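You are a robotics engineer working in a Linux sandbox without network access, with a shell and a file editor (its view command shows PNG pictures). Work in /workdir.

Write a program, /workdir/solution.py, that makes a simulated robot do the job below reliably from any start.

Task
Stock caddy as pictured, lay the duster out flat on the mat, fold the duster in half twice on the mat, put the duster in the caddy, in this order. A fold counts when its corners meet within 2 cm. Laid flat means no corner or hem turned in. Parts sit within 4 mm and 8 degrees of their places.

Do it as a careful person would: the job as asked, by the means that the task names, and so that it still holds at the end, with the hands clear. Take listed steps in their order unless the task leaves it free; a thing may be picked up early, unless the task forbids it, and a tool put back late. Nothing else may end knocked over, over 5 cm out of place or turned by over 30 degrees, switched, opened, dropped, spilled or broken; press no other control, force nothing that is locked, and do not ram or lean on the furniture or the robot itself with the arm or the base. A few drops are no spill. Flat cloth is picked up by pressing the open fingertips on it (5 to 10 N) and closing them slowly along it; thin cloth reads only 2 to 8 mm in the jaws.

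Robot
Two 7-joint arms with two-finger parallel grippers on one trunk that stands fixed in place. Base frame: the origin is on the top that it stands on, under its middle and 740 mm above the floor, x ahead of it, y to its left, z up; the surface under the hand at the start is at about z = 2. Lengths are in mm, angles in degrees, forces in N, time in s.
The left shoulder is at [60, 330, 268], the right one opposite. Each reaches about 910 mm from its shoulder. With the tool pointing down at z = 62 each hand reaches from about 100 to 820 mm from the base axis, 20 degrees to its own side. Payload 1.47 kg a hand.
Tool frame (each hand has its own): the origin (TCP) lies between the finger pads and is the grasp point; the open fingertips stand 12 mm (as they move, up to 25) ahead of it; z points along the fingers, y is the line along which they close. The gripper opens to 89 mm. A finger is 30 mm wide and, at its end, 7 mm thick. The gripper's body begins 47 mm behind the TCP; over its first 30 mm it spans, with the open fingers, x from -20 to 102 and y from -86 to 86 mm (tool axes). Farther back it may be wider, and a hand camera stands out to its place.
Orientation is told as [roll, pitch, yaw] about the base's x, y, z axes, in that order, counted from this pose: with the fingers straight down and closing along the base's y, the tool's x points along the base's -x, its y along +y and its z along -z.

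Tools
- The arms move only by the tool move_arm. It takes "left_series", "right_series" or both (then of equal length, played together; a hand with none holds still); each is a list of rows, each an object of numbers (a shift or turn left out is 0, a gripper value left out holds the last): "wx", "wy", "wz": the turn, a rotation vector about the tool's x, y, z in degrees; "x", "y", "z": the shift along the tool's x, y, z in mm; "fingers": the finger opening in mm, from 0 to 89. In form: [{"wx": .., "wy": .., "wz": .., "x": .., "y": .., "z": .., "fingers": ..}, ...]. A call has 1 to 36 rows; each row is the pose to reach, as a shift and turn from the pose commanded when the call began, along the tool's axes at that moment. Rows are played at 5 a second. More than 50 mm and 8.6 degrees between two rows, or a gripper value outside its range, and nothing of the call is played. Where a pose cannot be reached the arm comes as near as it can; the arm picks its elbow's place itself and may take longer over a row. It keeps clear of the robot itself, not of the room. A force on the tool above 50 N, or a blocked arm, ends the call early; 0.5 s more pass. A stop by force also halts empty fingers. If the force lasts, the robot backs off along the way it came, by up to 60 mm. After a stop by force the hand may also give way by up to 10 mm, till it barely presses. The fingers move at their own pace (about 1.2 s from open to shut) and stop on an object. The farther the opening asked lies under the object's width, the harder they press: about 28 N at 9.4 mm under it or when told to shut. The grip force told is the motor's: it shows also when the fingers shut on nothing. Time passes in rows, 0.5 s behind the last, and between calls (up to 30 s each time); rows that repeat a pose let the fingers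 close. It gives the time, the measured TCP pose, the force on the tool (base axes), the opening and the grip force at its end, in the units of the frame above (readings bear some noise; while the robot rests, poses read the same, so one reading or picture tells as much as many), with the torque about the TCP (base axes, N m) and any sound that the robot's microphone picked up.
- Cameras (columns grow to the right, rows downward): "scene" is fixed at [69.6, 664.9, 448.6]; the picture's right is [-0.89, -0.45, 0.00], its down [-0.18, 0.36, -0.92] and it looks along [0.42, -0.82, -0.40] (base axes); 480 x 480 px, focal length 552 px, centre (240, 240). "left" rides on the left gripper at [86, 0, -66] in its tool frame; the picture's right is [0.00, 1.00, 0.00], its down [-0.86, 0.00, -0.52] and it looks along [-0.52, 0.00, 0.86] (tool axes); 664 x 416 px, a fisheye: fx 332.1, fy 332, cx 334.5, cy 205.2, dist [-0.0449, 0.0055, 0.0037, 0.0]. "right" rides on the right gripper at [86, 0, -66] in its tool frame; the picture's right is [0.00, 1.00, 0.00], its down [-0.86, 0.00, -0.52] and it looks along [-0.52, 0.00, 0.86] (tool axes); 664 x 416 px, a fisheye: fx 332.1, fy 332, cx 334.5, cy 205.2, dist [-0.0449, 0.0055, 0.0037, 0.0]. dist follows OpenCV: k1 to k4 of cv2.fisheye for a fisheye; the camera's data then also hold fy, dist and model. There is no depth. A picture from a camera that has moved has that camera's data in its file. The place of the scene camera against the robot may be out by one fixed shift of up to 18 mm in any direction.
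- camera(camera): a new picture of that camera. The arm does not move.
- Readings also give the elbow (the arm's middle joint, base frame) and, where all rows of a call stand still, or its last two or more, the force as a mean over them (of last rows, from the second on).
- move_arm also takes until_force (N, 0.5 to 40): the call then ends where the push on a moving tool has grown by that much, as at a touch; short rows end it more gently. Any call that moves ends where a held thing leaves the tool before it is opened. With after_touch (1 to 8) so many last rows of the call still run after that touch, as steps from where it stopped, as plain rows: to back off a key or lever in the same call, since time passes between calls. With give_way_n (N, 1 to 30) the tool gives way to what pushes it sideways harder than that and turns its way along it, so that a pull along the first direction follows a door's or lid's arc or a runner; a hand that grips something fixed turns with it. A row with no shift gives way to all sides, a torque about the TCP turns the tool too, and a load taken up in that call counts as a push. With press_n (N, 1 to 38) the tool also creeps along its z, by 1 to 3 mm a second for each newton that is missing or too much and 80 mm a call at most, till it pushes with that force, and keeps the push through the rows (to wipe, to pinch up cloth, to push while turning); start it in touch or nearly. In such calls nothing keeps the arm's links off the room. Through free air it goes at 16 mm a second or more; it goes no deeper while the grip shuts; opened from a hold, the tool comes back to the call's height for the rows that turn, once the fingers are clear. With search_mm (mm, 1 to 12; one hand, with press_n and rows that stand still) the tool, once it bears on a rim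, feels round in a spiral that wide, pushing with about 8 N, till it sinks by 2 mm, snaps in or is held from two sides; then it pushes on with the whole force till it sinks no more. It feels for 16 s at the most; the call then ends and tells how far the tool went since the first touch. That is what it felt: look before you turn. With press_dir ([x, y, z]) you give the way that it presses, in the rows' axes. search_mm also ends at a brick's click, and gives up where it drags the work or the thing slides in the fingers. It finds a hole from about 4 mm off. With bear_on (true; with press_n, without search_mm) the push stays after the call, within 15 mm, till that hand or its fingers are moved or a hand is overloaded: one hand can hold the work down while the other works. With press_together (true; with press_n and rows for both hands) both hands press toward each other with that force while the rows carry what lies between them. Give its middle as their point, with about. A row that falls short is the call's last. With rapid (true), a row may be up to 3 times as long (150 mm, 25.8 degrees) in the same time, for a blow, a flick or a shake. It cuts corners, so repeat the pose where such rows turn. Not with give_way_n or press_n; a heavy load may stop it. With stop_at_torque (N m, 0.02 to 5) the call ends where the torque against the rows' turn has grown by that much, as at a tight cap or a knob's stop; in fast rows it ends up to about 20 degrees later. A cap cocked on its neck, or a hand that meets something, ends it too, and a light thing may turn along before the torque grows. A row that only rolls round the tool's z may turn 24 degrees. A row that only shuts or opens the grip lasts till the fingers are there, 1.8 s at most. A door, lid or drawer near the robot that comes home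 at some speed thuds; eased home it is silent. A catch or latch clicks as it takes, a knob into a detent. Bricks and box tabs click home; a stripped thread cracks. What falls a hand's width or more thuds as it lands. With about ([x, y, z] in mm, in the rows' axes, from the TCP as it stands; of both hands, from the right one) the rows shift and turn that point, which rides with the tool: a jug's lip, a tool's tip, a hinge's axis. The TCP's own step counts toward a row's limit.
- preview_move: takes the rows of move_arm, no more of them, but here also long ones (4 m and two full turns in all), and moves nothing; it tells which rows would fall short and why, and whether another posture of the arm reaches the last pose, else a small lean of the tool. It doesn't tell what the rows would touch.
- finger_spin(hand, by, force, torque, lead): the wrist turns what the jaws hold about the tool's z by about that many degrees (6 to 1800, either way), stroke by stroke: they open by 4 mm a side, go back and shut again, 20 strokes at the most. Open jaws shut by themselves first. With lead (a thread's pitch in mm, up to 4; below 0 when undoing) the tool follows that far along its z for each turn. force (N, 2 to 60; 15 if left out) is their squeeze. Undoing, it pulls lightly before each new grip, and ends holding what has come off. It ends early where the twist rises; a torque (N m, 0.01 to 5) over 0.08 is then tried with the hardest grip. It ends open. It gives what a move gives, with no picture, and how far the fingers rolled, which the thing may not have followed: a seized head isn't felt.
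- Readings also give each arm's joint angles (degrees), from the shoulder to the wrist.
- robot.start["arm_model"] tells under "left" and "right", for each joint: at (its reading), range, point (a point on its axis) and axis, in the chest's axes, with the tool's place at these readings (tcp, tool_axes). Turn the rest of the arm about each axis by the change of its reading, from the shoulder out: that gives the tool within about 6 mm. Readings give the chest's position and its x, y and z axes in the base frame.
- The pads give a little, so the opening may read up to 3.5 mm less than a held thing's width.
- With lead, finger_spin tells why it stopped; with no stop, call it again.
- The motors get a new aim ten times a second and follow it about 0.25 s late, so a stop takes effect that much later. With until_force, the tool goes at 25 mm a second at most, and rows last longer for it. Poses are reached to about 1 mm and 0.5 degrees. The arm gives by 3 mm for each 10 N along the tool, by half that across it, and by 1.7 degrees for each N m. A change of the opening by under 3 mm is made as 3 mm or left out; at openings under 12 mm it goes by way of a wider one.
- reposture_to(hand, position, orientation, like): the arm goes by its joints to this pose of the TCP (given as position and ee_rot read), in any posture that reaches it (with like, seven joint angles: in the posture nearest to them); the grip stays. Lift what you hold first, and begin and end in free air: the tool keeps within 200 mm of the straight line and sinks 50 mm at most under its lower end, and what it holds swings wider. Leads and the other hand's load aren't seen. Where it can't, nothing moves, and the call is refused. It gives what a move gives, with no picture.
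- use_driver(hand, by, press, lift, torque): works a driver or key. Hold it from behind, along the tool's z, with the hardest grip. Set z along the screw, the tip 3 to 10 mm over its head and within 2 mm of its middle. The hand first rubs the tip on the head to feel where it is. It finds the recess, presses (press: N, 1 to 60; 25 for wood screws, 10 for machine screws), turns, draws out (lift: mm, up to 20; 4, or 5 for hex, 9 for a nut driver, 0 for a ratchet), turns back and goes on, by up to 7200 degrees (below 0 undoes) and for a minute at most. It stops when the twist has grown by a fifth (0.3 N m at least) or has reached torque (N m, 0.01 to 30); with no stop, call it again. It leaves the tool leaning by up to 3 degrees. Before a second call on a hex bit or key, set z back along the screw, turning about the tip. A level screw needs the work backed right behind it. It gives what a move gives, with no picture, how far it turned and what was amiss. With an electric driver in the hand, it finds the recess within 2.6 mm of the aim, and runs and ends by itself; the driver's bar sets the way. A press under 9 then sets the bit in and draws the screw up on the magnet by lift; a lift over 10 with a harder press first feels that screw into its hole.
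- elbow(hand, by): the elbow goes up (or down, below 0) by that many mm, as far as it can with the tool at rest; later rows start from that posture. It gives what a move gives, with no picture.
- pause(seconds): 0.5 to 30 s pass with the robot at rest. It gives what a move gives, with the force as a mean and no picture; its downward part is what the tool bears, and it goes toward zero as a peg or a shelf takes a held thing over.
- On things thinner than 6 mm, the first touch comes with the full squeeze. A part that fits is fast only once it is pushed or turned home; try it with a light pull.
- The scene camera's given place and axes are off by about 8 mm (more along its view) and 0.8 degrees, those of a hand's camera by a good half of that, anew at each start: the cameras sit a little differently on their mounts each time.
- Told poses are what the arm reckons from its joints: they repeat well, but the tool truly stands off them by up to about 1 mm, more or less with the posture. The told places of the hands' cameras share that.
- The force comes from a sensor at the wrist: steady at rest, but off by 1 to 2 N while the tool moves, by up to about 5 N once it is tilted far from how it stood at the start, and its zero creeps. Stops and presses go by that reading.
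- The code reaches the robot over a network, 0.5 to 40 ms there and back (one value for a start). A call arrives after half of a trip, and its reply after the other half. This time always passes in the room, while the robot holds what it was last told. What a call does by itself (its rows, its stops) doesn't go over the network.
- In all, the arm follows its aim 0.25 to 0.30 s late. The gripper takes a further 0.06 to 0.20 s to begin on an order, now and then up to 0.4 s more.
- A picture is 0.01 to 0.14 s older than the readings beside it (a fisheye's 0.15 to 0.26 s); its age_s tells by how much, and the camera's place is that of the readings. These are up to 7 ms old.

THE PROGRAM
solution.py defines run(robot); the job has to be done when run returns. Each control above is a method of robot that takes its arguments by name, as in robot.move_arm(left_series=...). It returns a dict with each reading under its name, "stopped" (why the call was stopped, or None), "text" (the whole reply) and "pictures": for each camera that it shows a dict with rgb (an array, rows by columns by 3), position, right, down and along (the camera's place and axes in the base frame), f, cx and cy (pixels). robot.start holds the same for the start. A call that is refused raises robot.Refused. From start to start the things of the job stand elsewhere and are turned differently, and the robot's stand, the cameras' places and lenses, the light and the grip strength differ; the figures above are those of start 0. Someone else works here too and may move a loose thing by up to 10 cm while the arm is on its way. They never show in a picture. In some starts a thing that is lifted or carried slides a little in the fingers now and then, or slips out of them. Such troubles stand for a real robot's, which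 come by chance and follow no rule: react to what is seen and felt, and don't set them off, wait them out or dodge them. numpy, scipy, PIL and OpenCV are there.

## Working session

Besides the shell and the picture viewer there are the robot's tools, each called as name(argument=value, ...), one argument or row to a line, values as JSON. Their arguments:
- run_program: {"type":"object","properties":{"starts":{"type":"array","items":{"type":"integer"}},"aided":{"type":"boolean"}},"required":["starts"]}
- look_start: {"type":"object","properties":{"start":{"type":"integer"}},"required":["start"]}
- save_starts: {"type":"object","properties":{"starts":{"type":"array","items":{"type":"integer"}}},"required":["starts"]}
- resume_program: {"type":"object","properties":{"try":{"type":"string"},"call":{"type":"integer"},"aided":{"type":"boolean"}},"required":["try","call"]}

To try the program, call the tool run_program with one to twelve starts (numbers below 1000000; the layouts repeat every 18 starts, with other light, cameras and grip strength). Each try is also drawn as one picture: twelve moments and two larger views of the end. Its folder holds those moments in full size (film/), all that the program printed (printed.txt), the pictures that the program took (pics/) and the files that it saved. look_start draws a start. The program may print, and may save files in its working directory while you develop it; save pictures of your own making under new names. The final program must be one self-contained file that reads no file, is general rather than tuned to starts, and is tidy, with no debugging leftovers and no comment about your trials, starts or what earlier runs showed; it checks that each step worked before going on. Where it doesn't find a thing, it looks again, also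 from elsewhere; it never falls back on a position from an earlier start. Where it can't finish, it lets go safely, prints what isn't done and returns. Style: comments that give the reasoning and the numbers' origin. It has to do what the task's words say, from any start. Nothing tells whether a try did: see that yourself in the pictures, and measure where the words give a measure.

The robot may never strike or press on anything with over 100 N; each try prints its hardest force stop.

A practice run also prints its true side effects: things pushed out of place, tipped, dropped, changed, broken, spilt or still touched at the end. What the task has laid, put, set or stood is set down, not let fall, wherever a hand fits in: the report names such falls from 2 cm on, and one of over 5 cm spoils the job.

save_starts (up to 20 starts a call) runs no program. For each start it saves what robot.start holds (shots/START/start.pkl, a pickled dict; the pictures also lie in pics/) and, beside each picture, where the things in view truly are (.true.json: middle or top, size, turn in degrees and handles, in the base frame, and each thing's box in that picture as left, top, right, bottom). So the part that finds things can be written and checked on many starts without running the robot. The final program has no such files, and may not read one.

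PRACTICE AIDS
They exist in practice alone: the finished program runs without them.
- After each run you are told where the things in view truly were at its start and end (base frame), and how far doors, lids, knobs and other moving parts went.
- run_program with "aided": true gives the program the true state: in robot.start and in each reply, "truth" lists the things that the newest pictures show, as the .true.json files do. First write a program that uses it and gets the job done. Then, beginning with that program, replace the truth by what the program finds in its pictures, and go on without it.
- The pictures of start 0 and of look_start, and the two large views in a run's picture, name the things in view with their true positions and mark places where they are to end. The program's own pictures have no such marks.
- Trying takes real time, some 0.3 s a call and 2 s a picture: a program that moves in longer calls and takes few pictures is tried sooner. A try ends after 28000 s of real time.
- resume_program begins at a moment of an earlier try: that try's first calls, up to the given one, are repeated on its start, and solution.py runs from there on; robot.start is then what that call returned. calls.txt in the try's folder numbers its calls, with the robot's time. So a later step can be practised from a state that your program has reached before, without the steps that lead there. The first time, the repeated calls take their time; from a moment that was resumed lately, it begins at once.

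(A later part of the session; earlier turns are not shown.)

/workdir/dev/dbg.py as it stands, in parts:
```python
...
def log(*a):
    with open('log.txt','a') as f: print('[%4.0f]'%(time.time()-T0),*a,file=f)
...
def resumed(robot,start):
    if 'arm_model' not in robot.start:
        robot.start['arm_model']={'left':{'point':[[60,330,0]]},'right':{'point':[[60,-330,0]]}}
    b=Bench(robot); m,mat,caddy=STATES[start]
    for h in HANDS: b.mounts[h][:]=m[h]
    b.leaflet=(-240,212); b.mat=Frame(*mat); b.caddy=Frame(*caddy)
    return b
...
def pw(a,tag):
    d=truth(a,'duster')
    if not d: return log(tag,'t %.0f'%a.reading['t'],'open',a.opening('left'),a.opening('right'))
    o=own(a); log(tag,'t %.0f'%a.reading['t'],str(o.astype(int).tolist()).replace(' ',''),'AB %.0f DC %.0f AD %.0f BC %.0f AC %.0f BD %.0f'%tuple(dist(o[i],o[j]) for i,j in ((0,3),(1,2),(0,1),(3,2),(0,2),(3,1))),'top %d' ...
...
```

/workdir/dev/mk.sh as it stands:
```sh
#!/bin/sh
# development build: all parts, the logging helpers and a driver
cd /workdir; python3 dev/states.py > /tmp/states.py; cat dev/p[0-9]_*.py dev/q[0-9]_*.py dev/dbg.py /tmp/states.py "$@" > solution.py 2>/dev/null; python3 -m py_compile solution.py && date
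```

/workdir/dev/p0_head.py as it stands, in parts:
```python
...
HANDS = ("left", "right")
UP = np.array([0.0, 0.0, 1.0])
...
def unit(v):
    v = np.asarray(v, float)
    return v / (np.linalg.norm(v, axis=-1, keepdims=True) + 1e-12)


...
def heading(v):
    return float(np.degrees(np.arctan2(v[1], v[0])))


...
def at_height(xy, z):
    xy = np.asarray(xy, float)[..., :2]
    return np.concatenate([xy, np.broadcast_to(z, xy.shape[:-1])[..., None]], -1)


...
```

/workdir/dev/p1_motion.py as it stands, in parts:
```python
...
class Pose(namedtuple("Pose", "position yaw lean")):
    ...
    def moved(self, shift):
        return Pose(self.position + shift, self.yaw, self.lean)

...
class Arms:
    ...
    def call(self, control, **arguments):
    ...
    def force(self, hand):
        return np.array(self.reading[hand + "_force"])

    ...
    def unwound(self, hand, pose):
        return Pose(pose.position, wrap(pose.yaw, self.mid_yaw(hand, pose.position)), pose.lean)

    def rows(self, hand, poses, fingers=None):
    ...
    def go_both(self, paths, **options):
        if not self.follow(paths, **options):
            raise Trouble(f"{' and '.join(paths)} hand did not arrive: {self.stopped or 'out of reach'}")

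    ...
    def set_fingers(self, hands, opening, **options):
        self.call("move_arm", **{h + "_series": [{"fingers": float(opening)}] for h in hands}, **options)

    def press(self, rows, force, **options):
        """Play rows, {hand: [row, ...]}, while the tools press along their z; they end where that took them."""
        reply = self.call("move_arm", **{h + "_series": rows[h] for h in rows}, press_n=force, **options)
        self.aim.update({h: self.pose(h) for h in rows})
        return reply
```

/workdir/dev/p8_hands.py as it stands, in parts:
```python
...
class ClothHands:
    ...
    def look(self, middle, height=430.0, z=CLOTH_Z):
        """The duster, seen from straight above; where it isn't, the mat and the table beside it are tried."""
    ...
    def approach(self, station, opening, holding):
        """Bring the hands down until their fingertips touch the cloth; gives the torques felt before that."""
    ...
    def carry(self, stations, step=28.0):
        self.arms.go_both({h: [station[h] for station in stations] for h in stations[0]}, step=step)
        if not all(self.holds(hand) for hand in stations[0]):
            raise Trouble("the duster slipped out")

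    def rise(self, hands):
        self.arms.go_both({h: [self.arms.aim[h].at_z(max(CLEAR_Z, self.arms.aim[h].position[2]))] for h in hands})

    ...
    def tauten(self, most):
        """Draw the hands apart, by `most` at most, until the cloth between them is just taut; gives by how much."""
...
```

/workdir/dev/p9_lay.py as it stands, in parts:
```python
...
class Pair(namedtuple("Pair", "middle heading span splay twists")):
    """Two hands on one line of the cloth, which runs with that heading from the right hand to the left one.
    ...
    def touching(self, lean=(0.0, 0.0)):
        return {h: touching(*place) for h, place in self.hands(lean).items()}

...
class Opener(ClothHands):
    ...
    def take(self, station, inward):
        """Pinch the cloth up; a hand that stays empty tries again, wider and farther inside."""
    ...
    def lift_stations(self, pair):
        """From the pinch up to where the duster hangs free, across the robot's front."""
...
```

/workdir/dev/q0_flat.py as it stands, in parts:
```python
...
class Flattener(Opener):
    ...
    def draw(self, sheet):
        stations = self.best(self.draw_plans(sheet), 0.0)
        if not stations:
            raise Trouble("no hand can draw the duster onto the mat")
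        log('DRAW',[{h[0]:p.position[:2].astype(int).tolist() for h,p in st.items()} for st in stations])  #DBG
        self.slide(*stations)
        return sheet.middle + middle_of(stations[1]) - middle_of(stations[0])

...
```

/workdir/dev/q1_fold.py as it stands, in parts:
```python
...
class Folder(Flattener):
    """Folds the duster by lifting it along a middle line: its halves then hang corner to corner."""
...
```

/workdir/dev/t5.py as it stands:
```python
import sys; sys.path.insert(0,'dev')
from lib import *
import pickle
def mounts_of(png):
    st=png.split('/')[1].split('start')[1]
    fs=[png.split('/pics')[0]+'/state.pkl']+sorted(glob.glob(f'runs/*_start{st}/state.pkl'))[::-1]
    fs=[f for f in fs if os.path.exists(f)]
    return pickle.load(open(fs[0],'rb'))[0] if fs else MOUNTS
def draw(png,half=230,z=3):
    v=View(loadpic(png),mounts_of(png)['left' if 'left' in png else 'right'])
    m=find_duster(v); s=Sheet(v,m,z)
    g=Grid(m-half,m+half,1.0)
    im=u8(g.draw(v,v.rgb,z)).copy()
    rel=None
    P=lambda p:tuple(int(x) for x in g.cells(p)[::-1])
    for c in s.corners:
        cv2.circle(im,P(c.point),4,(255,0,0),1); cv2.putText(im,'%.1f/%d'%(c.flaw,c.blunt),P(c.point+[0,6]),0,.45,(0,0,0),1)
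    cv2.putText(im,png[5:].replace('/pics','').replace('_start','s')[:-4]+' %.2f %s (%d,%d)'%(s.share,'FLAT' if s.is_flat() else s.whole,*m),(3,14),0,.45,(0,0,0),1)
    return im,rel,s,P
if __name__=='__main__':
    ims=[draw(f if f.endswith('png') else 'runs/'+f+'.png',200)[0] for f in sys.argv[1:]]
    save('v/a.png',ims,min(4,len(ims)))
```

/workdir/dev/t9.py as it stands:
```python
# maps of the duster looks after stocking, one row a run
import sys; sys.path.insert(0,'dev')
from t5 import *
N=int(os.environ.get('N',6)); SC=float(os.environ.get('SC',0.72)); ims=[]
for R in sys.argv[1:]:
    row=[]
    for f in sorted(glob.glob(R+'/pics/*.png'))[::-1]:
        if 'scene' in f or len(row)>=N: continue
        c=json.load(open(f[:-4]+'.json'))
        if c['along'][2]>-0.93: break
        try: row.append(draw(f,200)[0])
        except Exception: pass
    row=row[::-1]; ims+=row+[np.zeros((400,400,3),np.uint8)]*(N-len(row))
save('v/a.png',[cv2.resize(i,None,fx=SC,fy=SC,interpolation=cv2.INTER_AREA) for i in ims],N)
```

View /workdir/v/a.png

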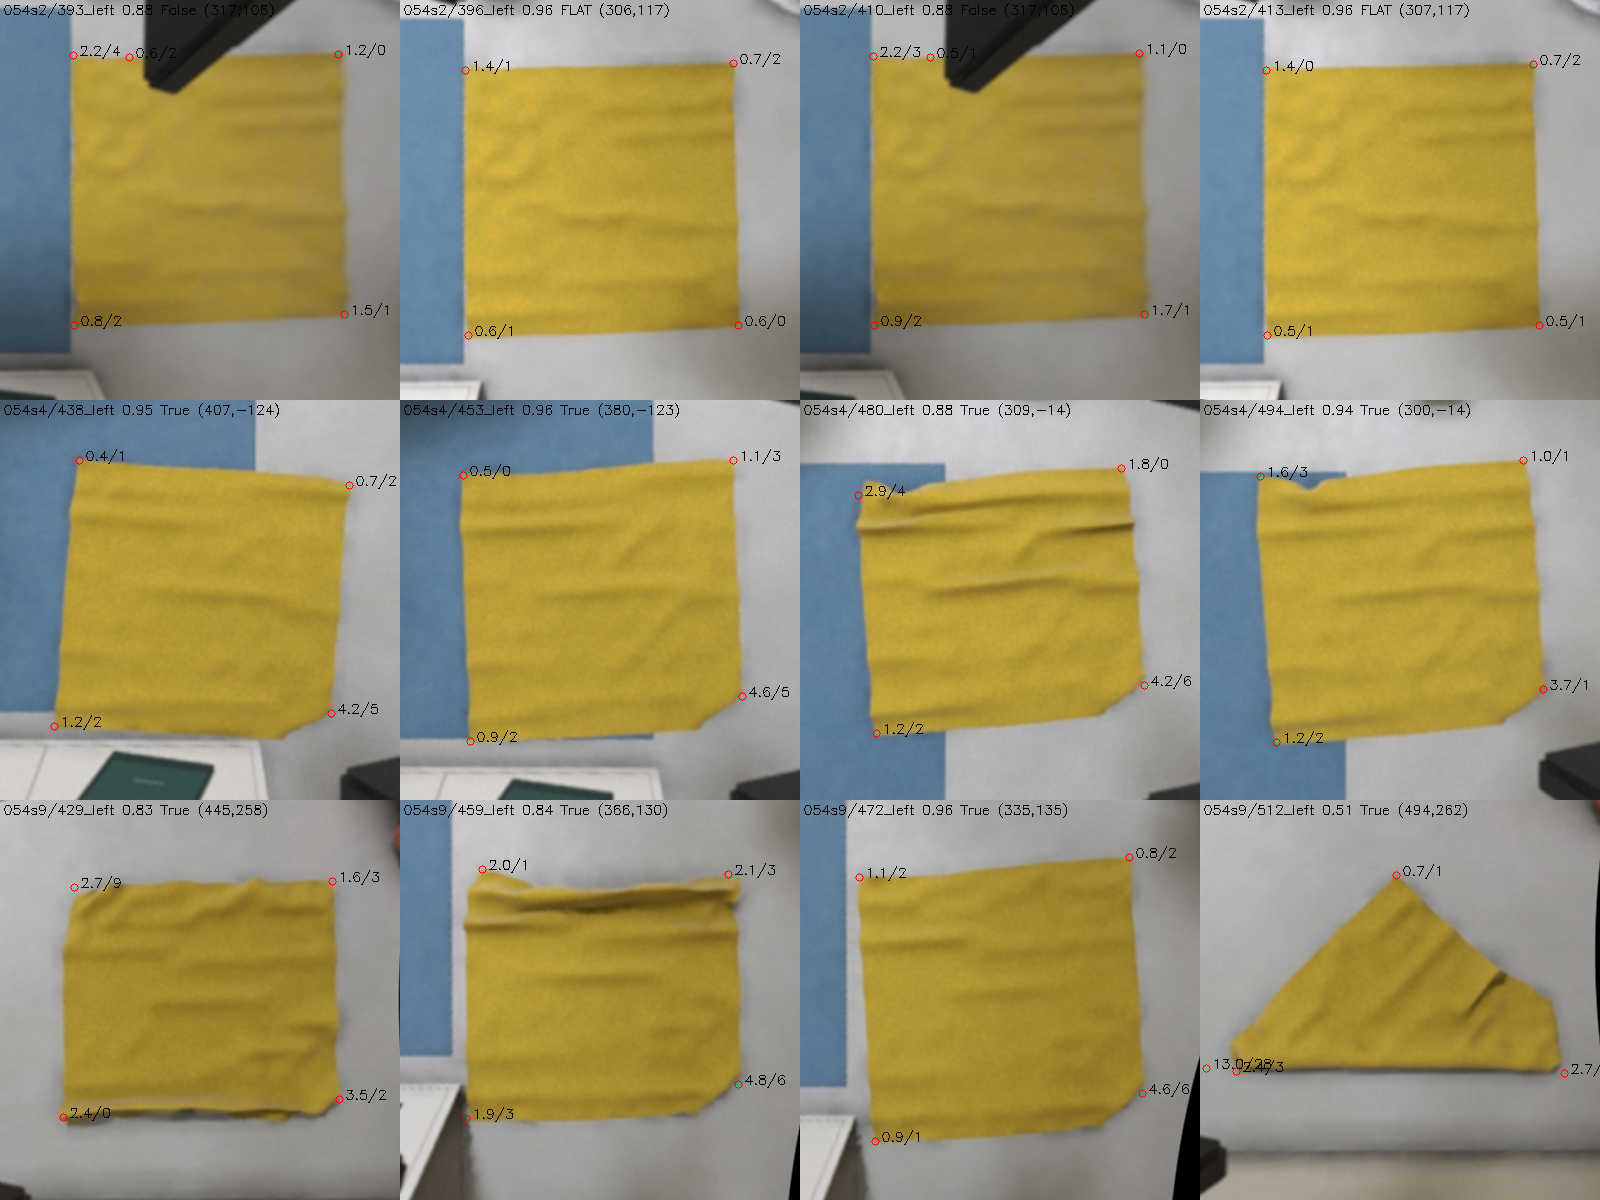

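```bash
cd /workdir && cat dev/states.py; cat dev/cl.sh; grep camera runs/054_start4/calls.txt | tail -16; grep camera runs/054_start0/calls.txt | tail -6;  grep camera runs/054_start2/calls.txt | tail -12 | head -5; grep -A30 FLAT runs/054_start0/log.txt; cat dev/d3.py
```

```text
import glob,pickle
S={0:({'left':[4.2,-1.46,1.71,-.18,.27,.17],'right':[7.41,3.21,3.9,-.55,-.43,.15]},(347,-150,0),(410,-484,0))}
for f in sorted(glob.glob('/workdir/runs/*/state.pkl')):
    st=int(f.split('start')[1].split('/')[0])
    if st==0: continue
    m,a,c=pickle.load(open(f,'rb'))
    S[st]=({h:[round(float(x),3) for x in v] for h,v in m.items()},tuple(round(float(x),2) for x in a),tuple(round(float(x),2) for x in c))
print('STATES =',S)
#!/bin/sh
# the cloth part of logs, short
for r in "$@"; do echo "== $r"; grep -A900 STOCKED runs/$r/log.txt | grep -v "level\|squared\|hanging\|released\|taut\|  lay " | sed 's/^\[ *[0-9]*\] //; s/AB [0-9]* DC.*top/top/; s/ open .*//' | cut -c1-${W:-170}; done
142 261.2 s camera
149 271.2 s camera
153 279.3 s camera
169 320.2 s camera
198 380.7 s camera
234 489.7 s camera
257 542.9 s camera
286 612.5 s camera
299 640.8 s camera
312 670.0 s camera
350 754.3 s camera
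373 809.4 s camera
386 838.9 s camera
400 866.9 s camera
426 924.8 s camera
439 954.1 s camera
217 447.9 s camera
231 477.9 s camera
241 496.9 s camera
262 550.9 s camera
281 595.5 s camera
285 604.9 s camera
282 578.2 s camera
285 582.4 s camera
297 610.7 s camera
300 614.8 s camera
313 644.6 s camera
[1562] FLAT 496.9
[1562] FOLD1 [{'l': ([355, -24, 28], 269), 'r': ([355, -254, 28], 269)}, {'l': ([459, -24, 34], 270), 'r': ([460, -254, 34], 270)}]
[1595] squared from [ 44. -24. -31. 159. -18.  44. -62.] in 1.3 t=515.0 right [355.2, -254.9, 110.2] [-0.1, 0.0, -90.0] F [-0.2, -0.5, 0.3] open 45.6 0.0 q [14, -21, 0, 159, 0, 42, -75] 
[1624]   level l0.2 r0.3
[1687] pinched [2.3, 2.3] t 532 [[478,-1,2],[478,-274,3],[233,-281,2],[236,-6,2]] AB 242 DC 245 AD 273 BC 275 AC 372 BD 361 top 20 0.88 open 2.3 2.3
[1738] hanging t 537 [[291,-1,28],[291,-272,26],[293,-278,31],[281,-6,31]] AB 12 DC 8 AD 271 BC 272 AC 277 BD 266 top 164 0.11 open 2.3 2.3
[1807] LOOK 0.49 t 551 [[330,0,4],[328,-272,2],[326,-280,2],[328,-3,5]] AB 4 DC 8 AD 272 BC 277 AC 280 BD 269 top 11 0.51 open 88.4 22.5
[1807]     False [131. 272. 130. 271.] [3. 3. 6. 4.] 2.8 [ 395. -141.   -0.] [136. 274.] [0.0, 0.6, 0.8, 1.1]
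[1807] FOLDED1 550.9 [135.76 273.99]
[1807] FOLD2 [{'r': ([372, -140, 28], -180)}, {'r': ([322, -211, 40], -179)}]
[1822] squared from [ -1. -10.  32. 148.   8.  41.  25.] in 1.4 t=561.3 right [372.4, -140.7, 110.2] [0.0, 0.0, 179.9] F [-0.3, -0.2, -0.2] open 48.3 0.1 q [30, -8, 1, 148, 0, 40, 31] 
[1838]   level r-0.4
[1895] pinched [4.4] t 574 [[327,-17,4],[325,-254,2],[310,-248,2],[322,-32,4]] AB 16 DC 16 AD 237 BC 216 AC 232 BD 222 top 29 0.44 open 88.4 4.4
[1932] hanging t 579 [[263,-45,68],[278,-66,71],[248,-41,101],[268,-30,84]] AB 22 DC 49 AD 26 BC 28 AC 36 BD 40 top 207 0.12 open 88.4 4.4
[1985] LOOK 0.27 t 596 [[263,-115,4],[284,-130,2],[239,-155,7],[257,-131,6]] AB 17 DC 52 AD 26 BC 30 AC 47 BD 27 top 31 0.27 open 88.4 30.0
[1985]     False [133. 135. 117. 140.] [ 4. 13. 32. 23.] 21.8 [ 324. -179.   13.] [152. 147.] [0.3, 1.3, 1.9, 3.4, 4.8]
[1985] FOLDED2 595.5 [151.64 147.03]
[2000] relocate [ 1.65  0.47 -0.22]
[2000] STOW [{'r': ([322, -211, 37], -179, array([-0., -0.]))}, {'r': ([264, -382, 215], -179, array([-0., -0.]))}, {'r': ([265, -545, 42], -179, array([-0., -0.]))}]
[2018] regripped t 614 [[263,-115,4],[284,-130,2],[239,-155,7],[257,-130,6]] AB 16 DC 52 AD 26 BC 31 AC 47 BD 27 top 31 0.28 open 88.4 0.0
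[2023] CRASH Traceback (most recent call last):
  File "solution.py", line 2098, in run
    try: drive(robot)
         ~~~~~^^^^^^^
  File "solution.py", line 2114, in drive
    s=f.stow(handle); log('STOWED',a.reading['t'],s.size,b.caddy.local(s.box[:2])-TRAY_MIDDLE)
  File "solution.py", line 2049, in stow
    self.carry(stations[1:2], step=15.0)
    ~~~~~~~~~~^^^^^^^^^^^^^^^^^^^^^^^^^^
  File "solution.py", line 1573, in carry
    raise Trouble("the duster slipped out")
def lay_to(f,sheet,way,inset,end,y=-50):
    a=f.arms; b=f.bench; cs=sorted(sheet.corners[:4],key=lambda c:-way*c.point[0])[:2]; cs.sort(key=lambda c:c.point[1])
    line=unit(cs[1].point-cs[0].point); inn=way*leftward(line)
    p=[cs[0].point+22*line+inset*inn,cs[1].point-22*line+inset*inn]
    pair=Pair((p[0]+p[1])/2,heading(line),dist(*p),0,{'left':0.,'right':0.})
    st=f.lift_stations(pair); f.take(st[0],sheet.middle); f.carry(st[1:]); span=pair.span-14; span+=f.tauten(40)
    P=Pair(np.array([end,y]),90.,span,0,pair.twists)
    hang,flap=276-inset-9,inset-9
    back,fwd=lean_toward((-way,0),20),lean_toward((way,0),15)
    f.carry([P.at(hang+40,(-way*300,0),back)]); a.call('pause',seconds=0.7)
    f.carry([P.at(hang+5,(-way*295,0),back),P.at(flap+16,(-way*(295-(hang-flap-11)),0),back),P.at(flap+12,(0,0),fwd)])
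    f.carry([P.at(flap+4,(0,0),fwd),P.at(9,(-way*flap,0))],step=6); pw(a,'down')
    a.press({h:[{'fingers':x} for x in (0.,0.,40.)] for h in HANDS},3.); pw(a,'spread'); b.look('left')
    f.rise(HANDS)
    return f.look(P.middle-[way*(130-inset),0])
def stretch(f,sheet,way,far):
    a=f.arms; cs=sorted(sheet.corners[:4],key=lambda c:-way*c.point[0])[:2]; cs.sort(key=lambda c:c.point[1])
    line=unit(cs[1].point-cs[0].point); inn=way*leftward(line); gap=(275+10-dist(cs[0].point,cs[1].point))/2
    st={'right':touching(cs[0].point+14*line+6*inn,heading(line)),'left':touching(cs[1].point-14*line+6*inn,heading(line))}
    f.slide(st,{'right':-far*inn-gap*line,'left':-far*inn+gap*line})
    return f.look(sheet.middle-far/2*inn)
def drive(robot):
    b=resumed(robot,11); a=b.arms; f=Opener(b)
    s=f.look(np.array([290.,-50]))
    s=stretch(f,s,-1,25)
    s=lay_to(f,s,1,22,450.)
    s=stretch(f,s,1,60)
```

```bash
cd /workdir && cat > dev/d4.py <<'EOF'
def drive(robot):
    b=resumed(robot,4); a=b.arms; f=Folder(b)
    s=f.look(np.array([380.,-62]))
    m=f.draw(s)
    s=f.look(m)
EOF
sh dev/mk.sh dev/d4.py
```

```text
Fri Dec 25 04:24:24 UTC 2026
```

resume_program(
  try="054_start4",
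  call=312,
  aided=true,
)

```text
start 4: the program ran to its end; ended at 699 s after 15 calls; force stops 0; side effects: none; picture: runs/055_start4/film.png
truly, at the start (base frame, mm): screen spray middle [639.0, 163.0, 58.0], turned 112.0 degrees; swab tube middle [412.0, 263.0, 45.0], turned 108.0 degrees; air blower middle [398.0, 18.0, 54.0], turned -117.0 degrees; keyboard brush middle [681.0, 22.0, 48.0], turned 88.0 degrees; putty pot middle [487.0, 105.0, 30.0], turned 70.0 degrees; duster middle [248.0, 19.0, 16.0], its own corners [[351.0, 48.0, 1.0], [299.0, -10.0, 20.0], [159.0, -67.0, 1.0], [164.0, 65.0, 16.0]], 26% lying open; mat top [347.0, -250.0, 2.0], turned -90.0 degrees; caddy top [288.0, -575.0, 4.0], turned -90.0 degrees; leaflet middle [646.0, -270.0, 133.0], turned -90.0 degrees; caddy middle [317.0, -575.0, 15.0], turned -90.0 degrees; red t-shirt middle [348.0, 487.0, 30.0], its own corners (two of the hem, then the upper outer ends) [[313.0, 498.0, 2.0], [323.0, 556.0, 2.0], [304.0, 519.0, 23.0], [383.0, 487.0, 2.0]], the middle of its top edge [381.0, 551.0, 2.0], 21% lying open
truly, at the end (base frame, mm): screen spray middle [415.0, -486.0, 62.0], turned 82.0 degrees; swab tube middle [413.0, -529.0, 49.0], turned 78.0 degrees; air blower middle [415.0, -579.0, 58.0], turned -146.0 degrees; keyboard brush middle [415.0, -627.0, 52.0], turned 58.0 degrees; putty pot middle [414.0, -668.0, 34.0], turned 40.0 degrees; duster middle [355.0, -234.0, 4.0], its own corners [[226.0, -97.0, 3.0], [466.0, -95.0, 7.0], [498.0, -365.0, 8.0], [225.0, -374.0, 4.0]], 94% lying open; mat top [347.0, -250.0, 2.0], turned -90.0 degrees; caddy top [288.0, -575.0, 4.0], turned -90.0 degrees; caddy middle [317.0, -575.0, 15.0],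 turned -90.0 degrees; leaflet middle [645.0, -276.0, 133.0], turned -90.0 degrees
```

```bash
cd /workdir; cat runs/055_start4/log.txt | cut -c1-220; ls runs/055_start4/pics | tail; N=2 SC=1.5 python3 dev/t9.py runs/055_start4
```

```text
[1449] LOOK 0.95 t 673 [[242,76,1],[469,35,1],[519,-199,9],[246,-201,5]] AB 277 DC 239 AD 231 BC 273 AC 390 BD 325 top 12 0.96 open 88.8 0.0
[1449]     False [269. 271. 228. 271.] [ 3. 48.  4.  6.] 30.5 [380. -62.   0.] [274. 274.] [0.5, 0.6, 0.6, 2.6]
[1449] DRAW [{'r': [361, -184]}, {'r': [338, -362]}]
[1490] slid None [array([0.4, 1. , 3.2])] t 690 [[226,-97,3],[466,-95,7],[498,-365,8],[225,-374,4]] AB 277 DC 272 AD 240 BC 273 AC 382 BD 369 top 30 0.94 open 88.8 0.0
[1510] LOOK 0.94 t 699 [[226,-97,3],[466,-95,7],[498,-365,8],[225,-374,4]] AB 277 DC 272 AD 240 BC 273 AC 382 BD 369 top 29 0.94 open 88.8 0.0
[1510]     False [269. 266. 237. 271.] [ 7. 29. 12.  7.] 19.1 [ 357. -234.    2.] [270. 278.] [0.4, 0.6, 0.7, 1.9]
361_left.json
361_left.png
364_left.json
364_left.png
377_left.json
377_left.png
```

View /workdir/v/a.png

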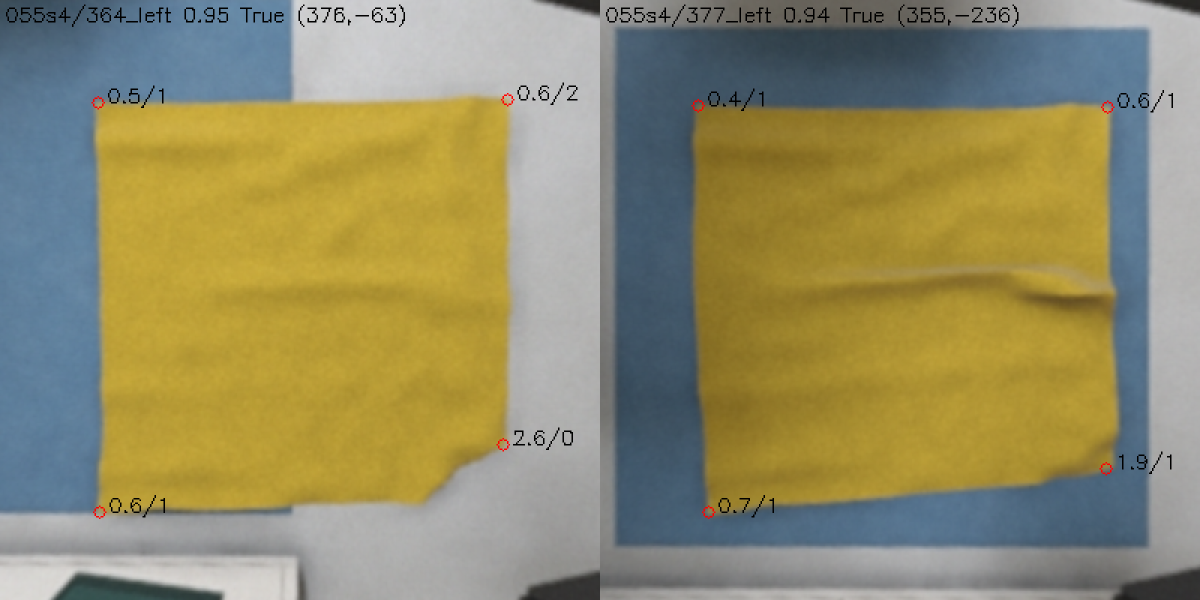

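```bash
cd /workdir && cat > dev/d4.py <<'EOF'
def rub(f,hand,p,way,far,force,yaw):
    a=f.arms
    st={hand:a.unwound(hand,touching(p,yaw))}
    f.approach(st,0.0,())
    a.press({hand:[{'z':0.}]*2},force)
    for k in range(int(far//14)):
        a.press({hand:a.rows(hand,[a.aim[hand].moved(at_height(way*s,0.)) for s in (7,14,14)])},force)
        pw(a,'rub %s'%a.force(hand))
    f.rise([hand])
def drive(robot):
    b=resumed(robot,4); a=b.arms; f=Folder(b)
    way=unit([-0.77,-0.64])
    rub(f,'left',np.array([474.,39]),way,70,3.,heading(way)+90)
    s=f.look(np.array([380.,-62]))
EOF
sh dev/mk.sh dev/d4.py
```

```text
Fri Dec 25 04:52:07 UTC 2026
```

resume_program(
  try="054_start4",
  call=312,
  aided=true,
)

```text
start 4: the program ran to its end; ended at 697 s after 15 calls; force stops 0; side effects: none; picture: runs/056_start4/film.png
truly, at the start (base frame, mm): screen spray middle [639.0, 163.0, 58.0], turned 112.0 degrees; swab tube middle [412.0, 263.0, 45.0], turned 108.0 degrees; air blower middle [398.0, 18.0, 54.0], turned -117.0 degrees; keyboard brush middle [681.0, 22.0, 48.0], turned 88.0 degrees; putty pot middle [487.0, 105.0, 30.0], turned 70.0 degrees; duster middle [248.0, 19.0, 16.0], its own corners [[351.0, 48.0, 1.0], [299.0, -10.0, 20.0], [159.0, -67.0, 1.0], [164.0, 65.0, 16.0]], 26% lying open; mat top [347.0, -250.0, 2.0], turned -90.0 degrees; caddy top [288.0, -575.0, 4.0], turned -90.0 degrees; leaflet middle [646.0, -270.0, 133.0], turned -90.0 degrees; caddy middle [317.0, -575.0, 15.0], turned -90.0 degrees; red t-shirt middle [348.0, 487.0, 30.0], its own corners (two of the hem, then the upper outer ends) [[313.0, 498.0, 2.0], [323.0, 556.0, 2.0], [304.0, 519.0, 23.0], [383.0, 487.0, 2.0]], the middle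 of its top edge [381.0, 551.0, 2.0], 21% lying open
truly, at the end (base frame, mm): screen spray middle [415.0, -486.0, 62.0], turned 82.0 degrees; swab tube middle [413.0, -529.0, 49.0], turned 78.0 degrees; air blower middle [415.0, -579.0, 58.0], turned -146.0 degrees; keyboard brush middle [415.0, -627.0, 52.0], turned 58.0 degrees; putty pot middle [414.0, -668.0, 34.0], turned 40.0 degrees; duster middle [373.0, -67.0, 5.0], its own corners [[243.0, 76.0, 1.0], [419.0, -4.0, 1.0], [519.0, -197.0, 8.0], [246.0, -201.0, 5.0]], 84% lying open; mat top [347.0, -250.0, 2.0], turned -90.0 degrees; caddy top [288.0, -575.0, 4.0], turned -90.0 degrees; caddy middle [317.0, -575.0, 15.0], turned -90.0 degrees; leaflet middle [645.0, -276.0, 133.0], turned -90.0 degrees
```

```bash
cd /workdir; cat runs/056_start4/log.txt | cut -c1-220; N=1 SC=1.5 python3 dev/t9.py runs/056_start4
```

```text
[  35] rub [0.6 1.2 3.5] t 686 [[242,76,1],[459,27,1],[519,-199,9],[246,-201,5]] AB 277 DC 234 AD 222 BC 273 AC 390 BD 312 top 16 0.94 open 0.0 0.0
[  41] rub [1.1 0.6 3.9] t 687 [[242,76,1],[448,18,1],[519,-199,9],[246,-201,5]] AB 277 DC 228 AD 214 BC 273 AC 390 BD 298 top 23 0.91 open 0.0 0.0
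[  46] rub [0.9 0.7 3. ] t 688 [[242,76,1],[436,9,1],[518,-198,9],[246,-201,5]] AB 277 DC 223 AD 205 BC 272 AC 389 BD 283 top 26 0.89 open 0.0 0.0
[  51] rub [0.8 0.6 2.8] t 689 [[242,76,1],[425,0,1],[519,-198,8],[246,-201,5]] AB 277 DC 219 AD 198 BC 273 AC 390 BD 269 top 27 0.86 open 0.0 0.0
[  57] rub [1.  0.7 2.8] t 690 [[243,76,1],[414,-9,1],[519,-197,9],[246,-201,5]] AB 277 DC 215 AD 191 BC 273 AC 388 BD 255 top 28 0.82 open 0.0 0.0
[  71] LOOK 0.83 t 697 [[243,76,1],[419,-4,1],[519,-197,8],[246,-201,5]] AB 277 DC 217 AD 193 BC 273 AC 388 BD 262 top 28 0.84 open 88.3 0.0
[  71]     False [269. 246. 182. 271.] [  2. 137.   4.   3.] 74.1 [380. -61.   1.] [271. 274.] [0.4, 0.6, 0.6]
```

View /workdir/v/a.png

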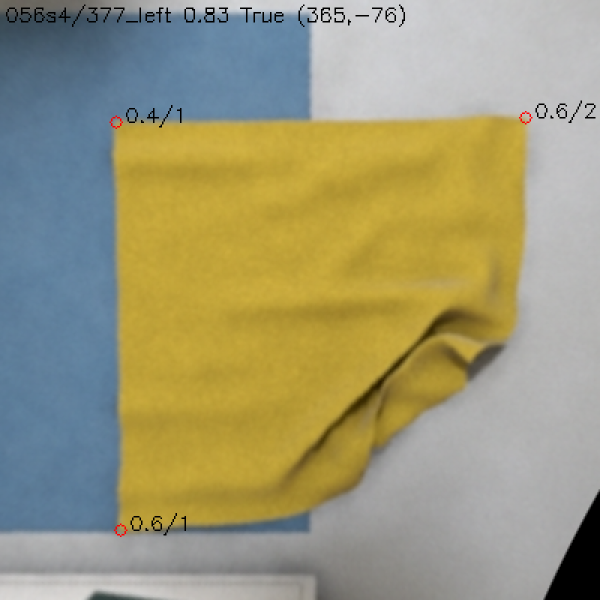

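```bash
cd /workdir && cat > dev/d4.py <<'EOF'
def shake(f,offs,tag):
    a=f.arms
    a.call('move_arm',rapid=True,**{h+'_series':a.rows(h,[a.aim[h].moved(np.array(o,float)) for o in offs]) for h in HANDS})
    log(a.stopped); a.call('pause',seconds=1.0); a.robot.camera(camera='scene'); a.set_fingers(HANDS,0); pw(a,tag)
def drive(robot):
    b=resumed(robot,4); a=b.arms; f=Folder(b)
    pair=Pair(np.array([264.5,-63]),91.,231.,0,{'left':180.,'right':0.})
    st=f.lift_stations(pair); f.take(st[0],np.array([380.,-62])); f.carry(st[1:])
    f.tauten(60); a.call('pause',seconds=1.0); a.set_fingers(HANDS,0); pw(a,'hanging')
    a.go_both({h:[a.aim[h].moved(UP*90)] for h in HANDS})
    O=(0,0,0)
    shake(f,[(0,0,-140),O,(0,0,-140),O,O],'vertical')
    shake(f,[(0,0,-140),(0,0,-140),O,O,(0,0,-140),(0,0,-140),O,O],'vertical2')
    shake(f,[(60,0,0),(-60,0,0),(60,0,0),(-60,0,0),O,O],'level')
    shake(f,[(70,0,0),(70,0,0),(-70,0,0),(-70,0,0),(70,0,0),(70,0,0),O,O],'level2')
EOF
sh dev/mk.sh dev/d4.py
```

```text
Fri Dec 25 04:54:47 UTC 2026
```

resume_program(
  try="054_start4",
  call=312,
  aided=true,
)

```text
start 4: the program ran to its end; ended at 753 s after 43 calls; force stops 0; side effects: duster is still touched; picture: runs/057_start4/film.png
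truly, at the start (base frame, mm): screen spray middle [639.0, 163.0, 58.0], turned 112.0 degrees; swab tube middle [412.0, 263.0, 45.0], turned 108.0 degrees; air blower middle [398.0, 18.0, 54.0], turned -117.0 degrees; keyboard brush middle [681.0, 22.0, 48.0], turned 88.0 degrees; putty pot middle [487.0, 105.0, 30.0], turned 70.0 degrees; duster middle [248.0, 19.0, 16.0], its own corners [[351.0, 48.0, 1.0], [299.0, -10.0, 20.0], [159.0, -67.0, 1.0], [164.0, 65.0, 16.0]], 26% lying open; mat top [347.0, -250.0, 2.0], turned -90.0 degrees; caddy top [288.0, -575.0, 4.0], turned -90.0 degrees; leaflet middle [646.0, -270.0, 133.0], turned -90.0 degrees; caddy middle [317.0, -575.0, 15.0], turned -90.0 degrees; red t-shirt middle [348.0, 487.0, 30.0], its own corners (two of the hem, then the upper outer ends) [[313.0, 498.0, 2.0], [323.0, 556.0, 2.0], [304.0, 519.0, 23.0], [383.0, 487.0, 2.0]], the middle of its top edge [381.0, 551.0, 2.0], 21% lying open
truly, at the end (base frame, mm): screen spray middle [415.0, -486.0, 62.0], turned 82.0 degrees; swab tube middle [413.0, -529.0, 49.0], turned 78.0 degrees; air blower middle [415.0, -579.0, 58.0], turned -146.0 degrees; keyboard brush middle [415.0, -627.0, 52.0], turned 58.0 degrees; putty pot middle [414.0, -668.0, 34.0], turned 40.0 degrees; duster middle [347.0, 1.0, 313.0], its own corners [[340.0, 154.0, 414.0], [332.0, 113.0, 178.0], [361.0, -150.0, 194.0], [330.0, -125.0, 413.0]], 12% lying open; mat top [347.0, -250.0, 2.0], turned -90.0 degrees; caddy top [288.0, -575.0, 4.0], turned -90.0 degrees
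```

```bash
cd /workdir; cat runs/057_start4/log.txt | cut -c1-220; ls runs/057_start4/pics | grep scene.png; cat dev/mont.py
```

```text
[  14] squared from [ 17. -16.  38. 152.  15.  42. 134.] in 1.2 t=678.8 left [262.2, 52.9, 110.0] [0.0, -0.1, -89.0] F [0.3, 0.4, -0.4] open 30.0 0.1 q [42, -13, 12, 152, 4, 40, 141] 
[  36]   level l0.5 r-0.4
[  73] pinched [1.6, 0.0] t 702 [[261,73,1],[462,35,1],[512,-200,8],[247,-197,5]] AB 270 DC 240 AD 205 BC 265 AC 371 BD 316 top 13 0.93 open 1.6 0.0
[  79] released t 704 [[261,73,1],[462,35,1],[512,-200,8],[245,-198,2]] AB 271 DC 240 AD 205 BC 267 AC 371 BD 318 top 13 0.94 open 1.6 39.7
[ 103]   level r-0.3
[ 161] pinched [2.7] t 725 [[261,73,1],[459,33,1],[502,-205,9],[257,-198,2]] AB 271 DC 242 AD 202 BC 245 AC 368 BD 307 top 20 0.9 open 1.6 2.7
[ 220]   taut 220 + 29 of 60 tension 1.4 (-0.3) True
[ 236] hanging t 734 [[338,153,325],[319,100,105],[346,-151,103],[328,-126,323]] AB 279 DC 252 AD 227 BC 222 AC 377 BD 314 top 346 0.08 open 1.6 2.7
[ 259] None
[ 281] vertical t 739 [[339,153,415],[324,112,179],[329,-149,193],[329,-126,413]] AB 279 DC 261 AD 240 BC 221 AC 375 BD 334 top 436 0.09 open 1.6 2.7
[ 302] None
[ 327] vertical2 t 744 [[338,154,413],[321,112,180],[332,-149,193],[329,-125,413]] AB 279 DC 262 AD 237 BC 221 AC 374 BD 332 top 437 0.09 open 1.6 2.7
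[ 345] None
[ 368] level t 748 [[340,154,414],[317,112,181],[329,-150,192],[329,-125,413]] AB 279 DC 263 AD 238 BC 222 AC 377 BD 332 top 437 0.08 open 1.6 2.7
[ 384] None
[ 398] level2 t 753 [[340,154,414],[333,113,178],[364,-150,194],[330,-125,413]] AB 279 DC 265 AD 240 BC 223 AC 376 BD 334 top 437 0.12 open 1.9 2.7
393_scene.png
397_scene.png
401_scene.png
405_scene.png
import sys,cv2,numpy as np
# mont.py out rowwidth scale files... : packs pictures in rows
out=sys.argv[1]; nc=int(sys.argv[2]); sc=float(sys.argv[3]); fs=sys.argv[4:]
ims=[]
for f in fs:
    im=cv2.imread(f); im=cv2.resize(im,None,fx=sc,fy=sc,interpolation=cv2.INTER_AREA if sc<1 else cv2.INTER_CUBIC)
    if 'runs' in f: cv2.putText(im,f.split('/')[-1][:-4],(3,14),0,.5,(0,0,255),1)
    ims.append(im)
rows=[ims[k:k+nc] for k in range(0,len(ims),nc)]
W=max(sum(i.shape[1] for i in r) for r in rows); M=np.zeros((sum(max(i.shape[0] for i in r) for r in rows),W,3),np.uint8); y=0
for r in rows:
    x=0
    for i in r: M[y:y+i.shape[0],x:x+i.shape[1]]=i; x+=i.shape[1]
    y+=max(i.shape[0] for i in r)
cv2.imwrite(out,M)
```

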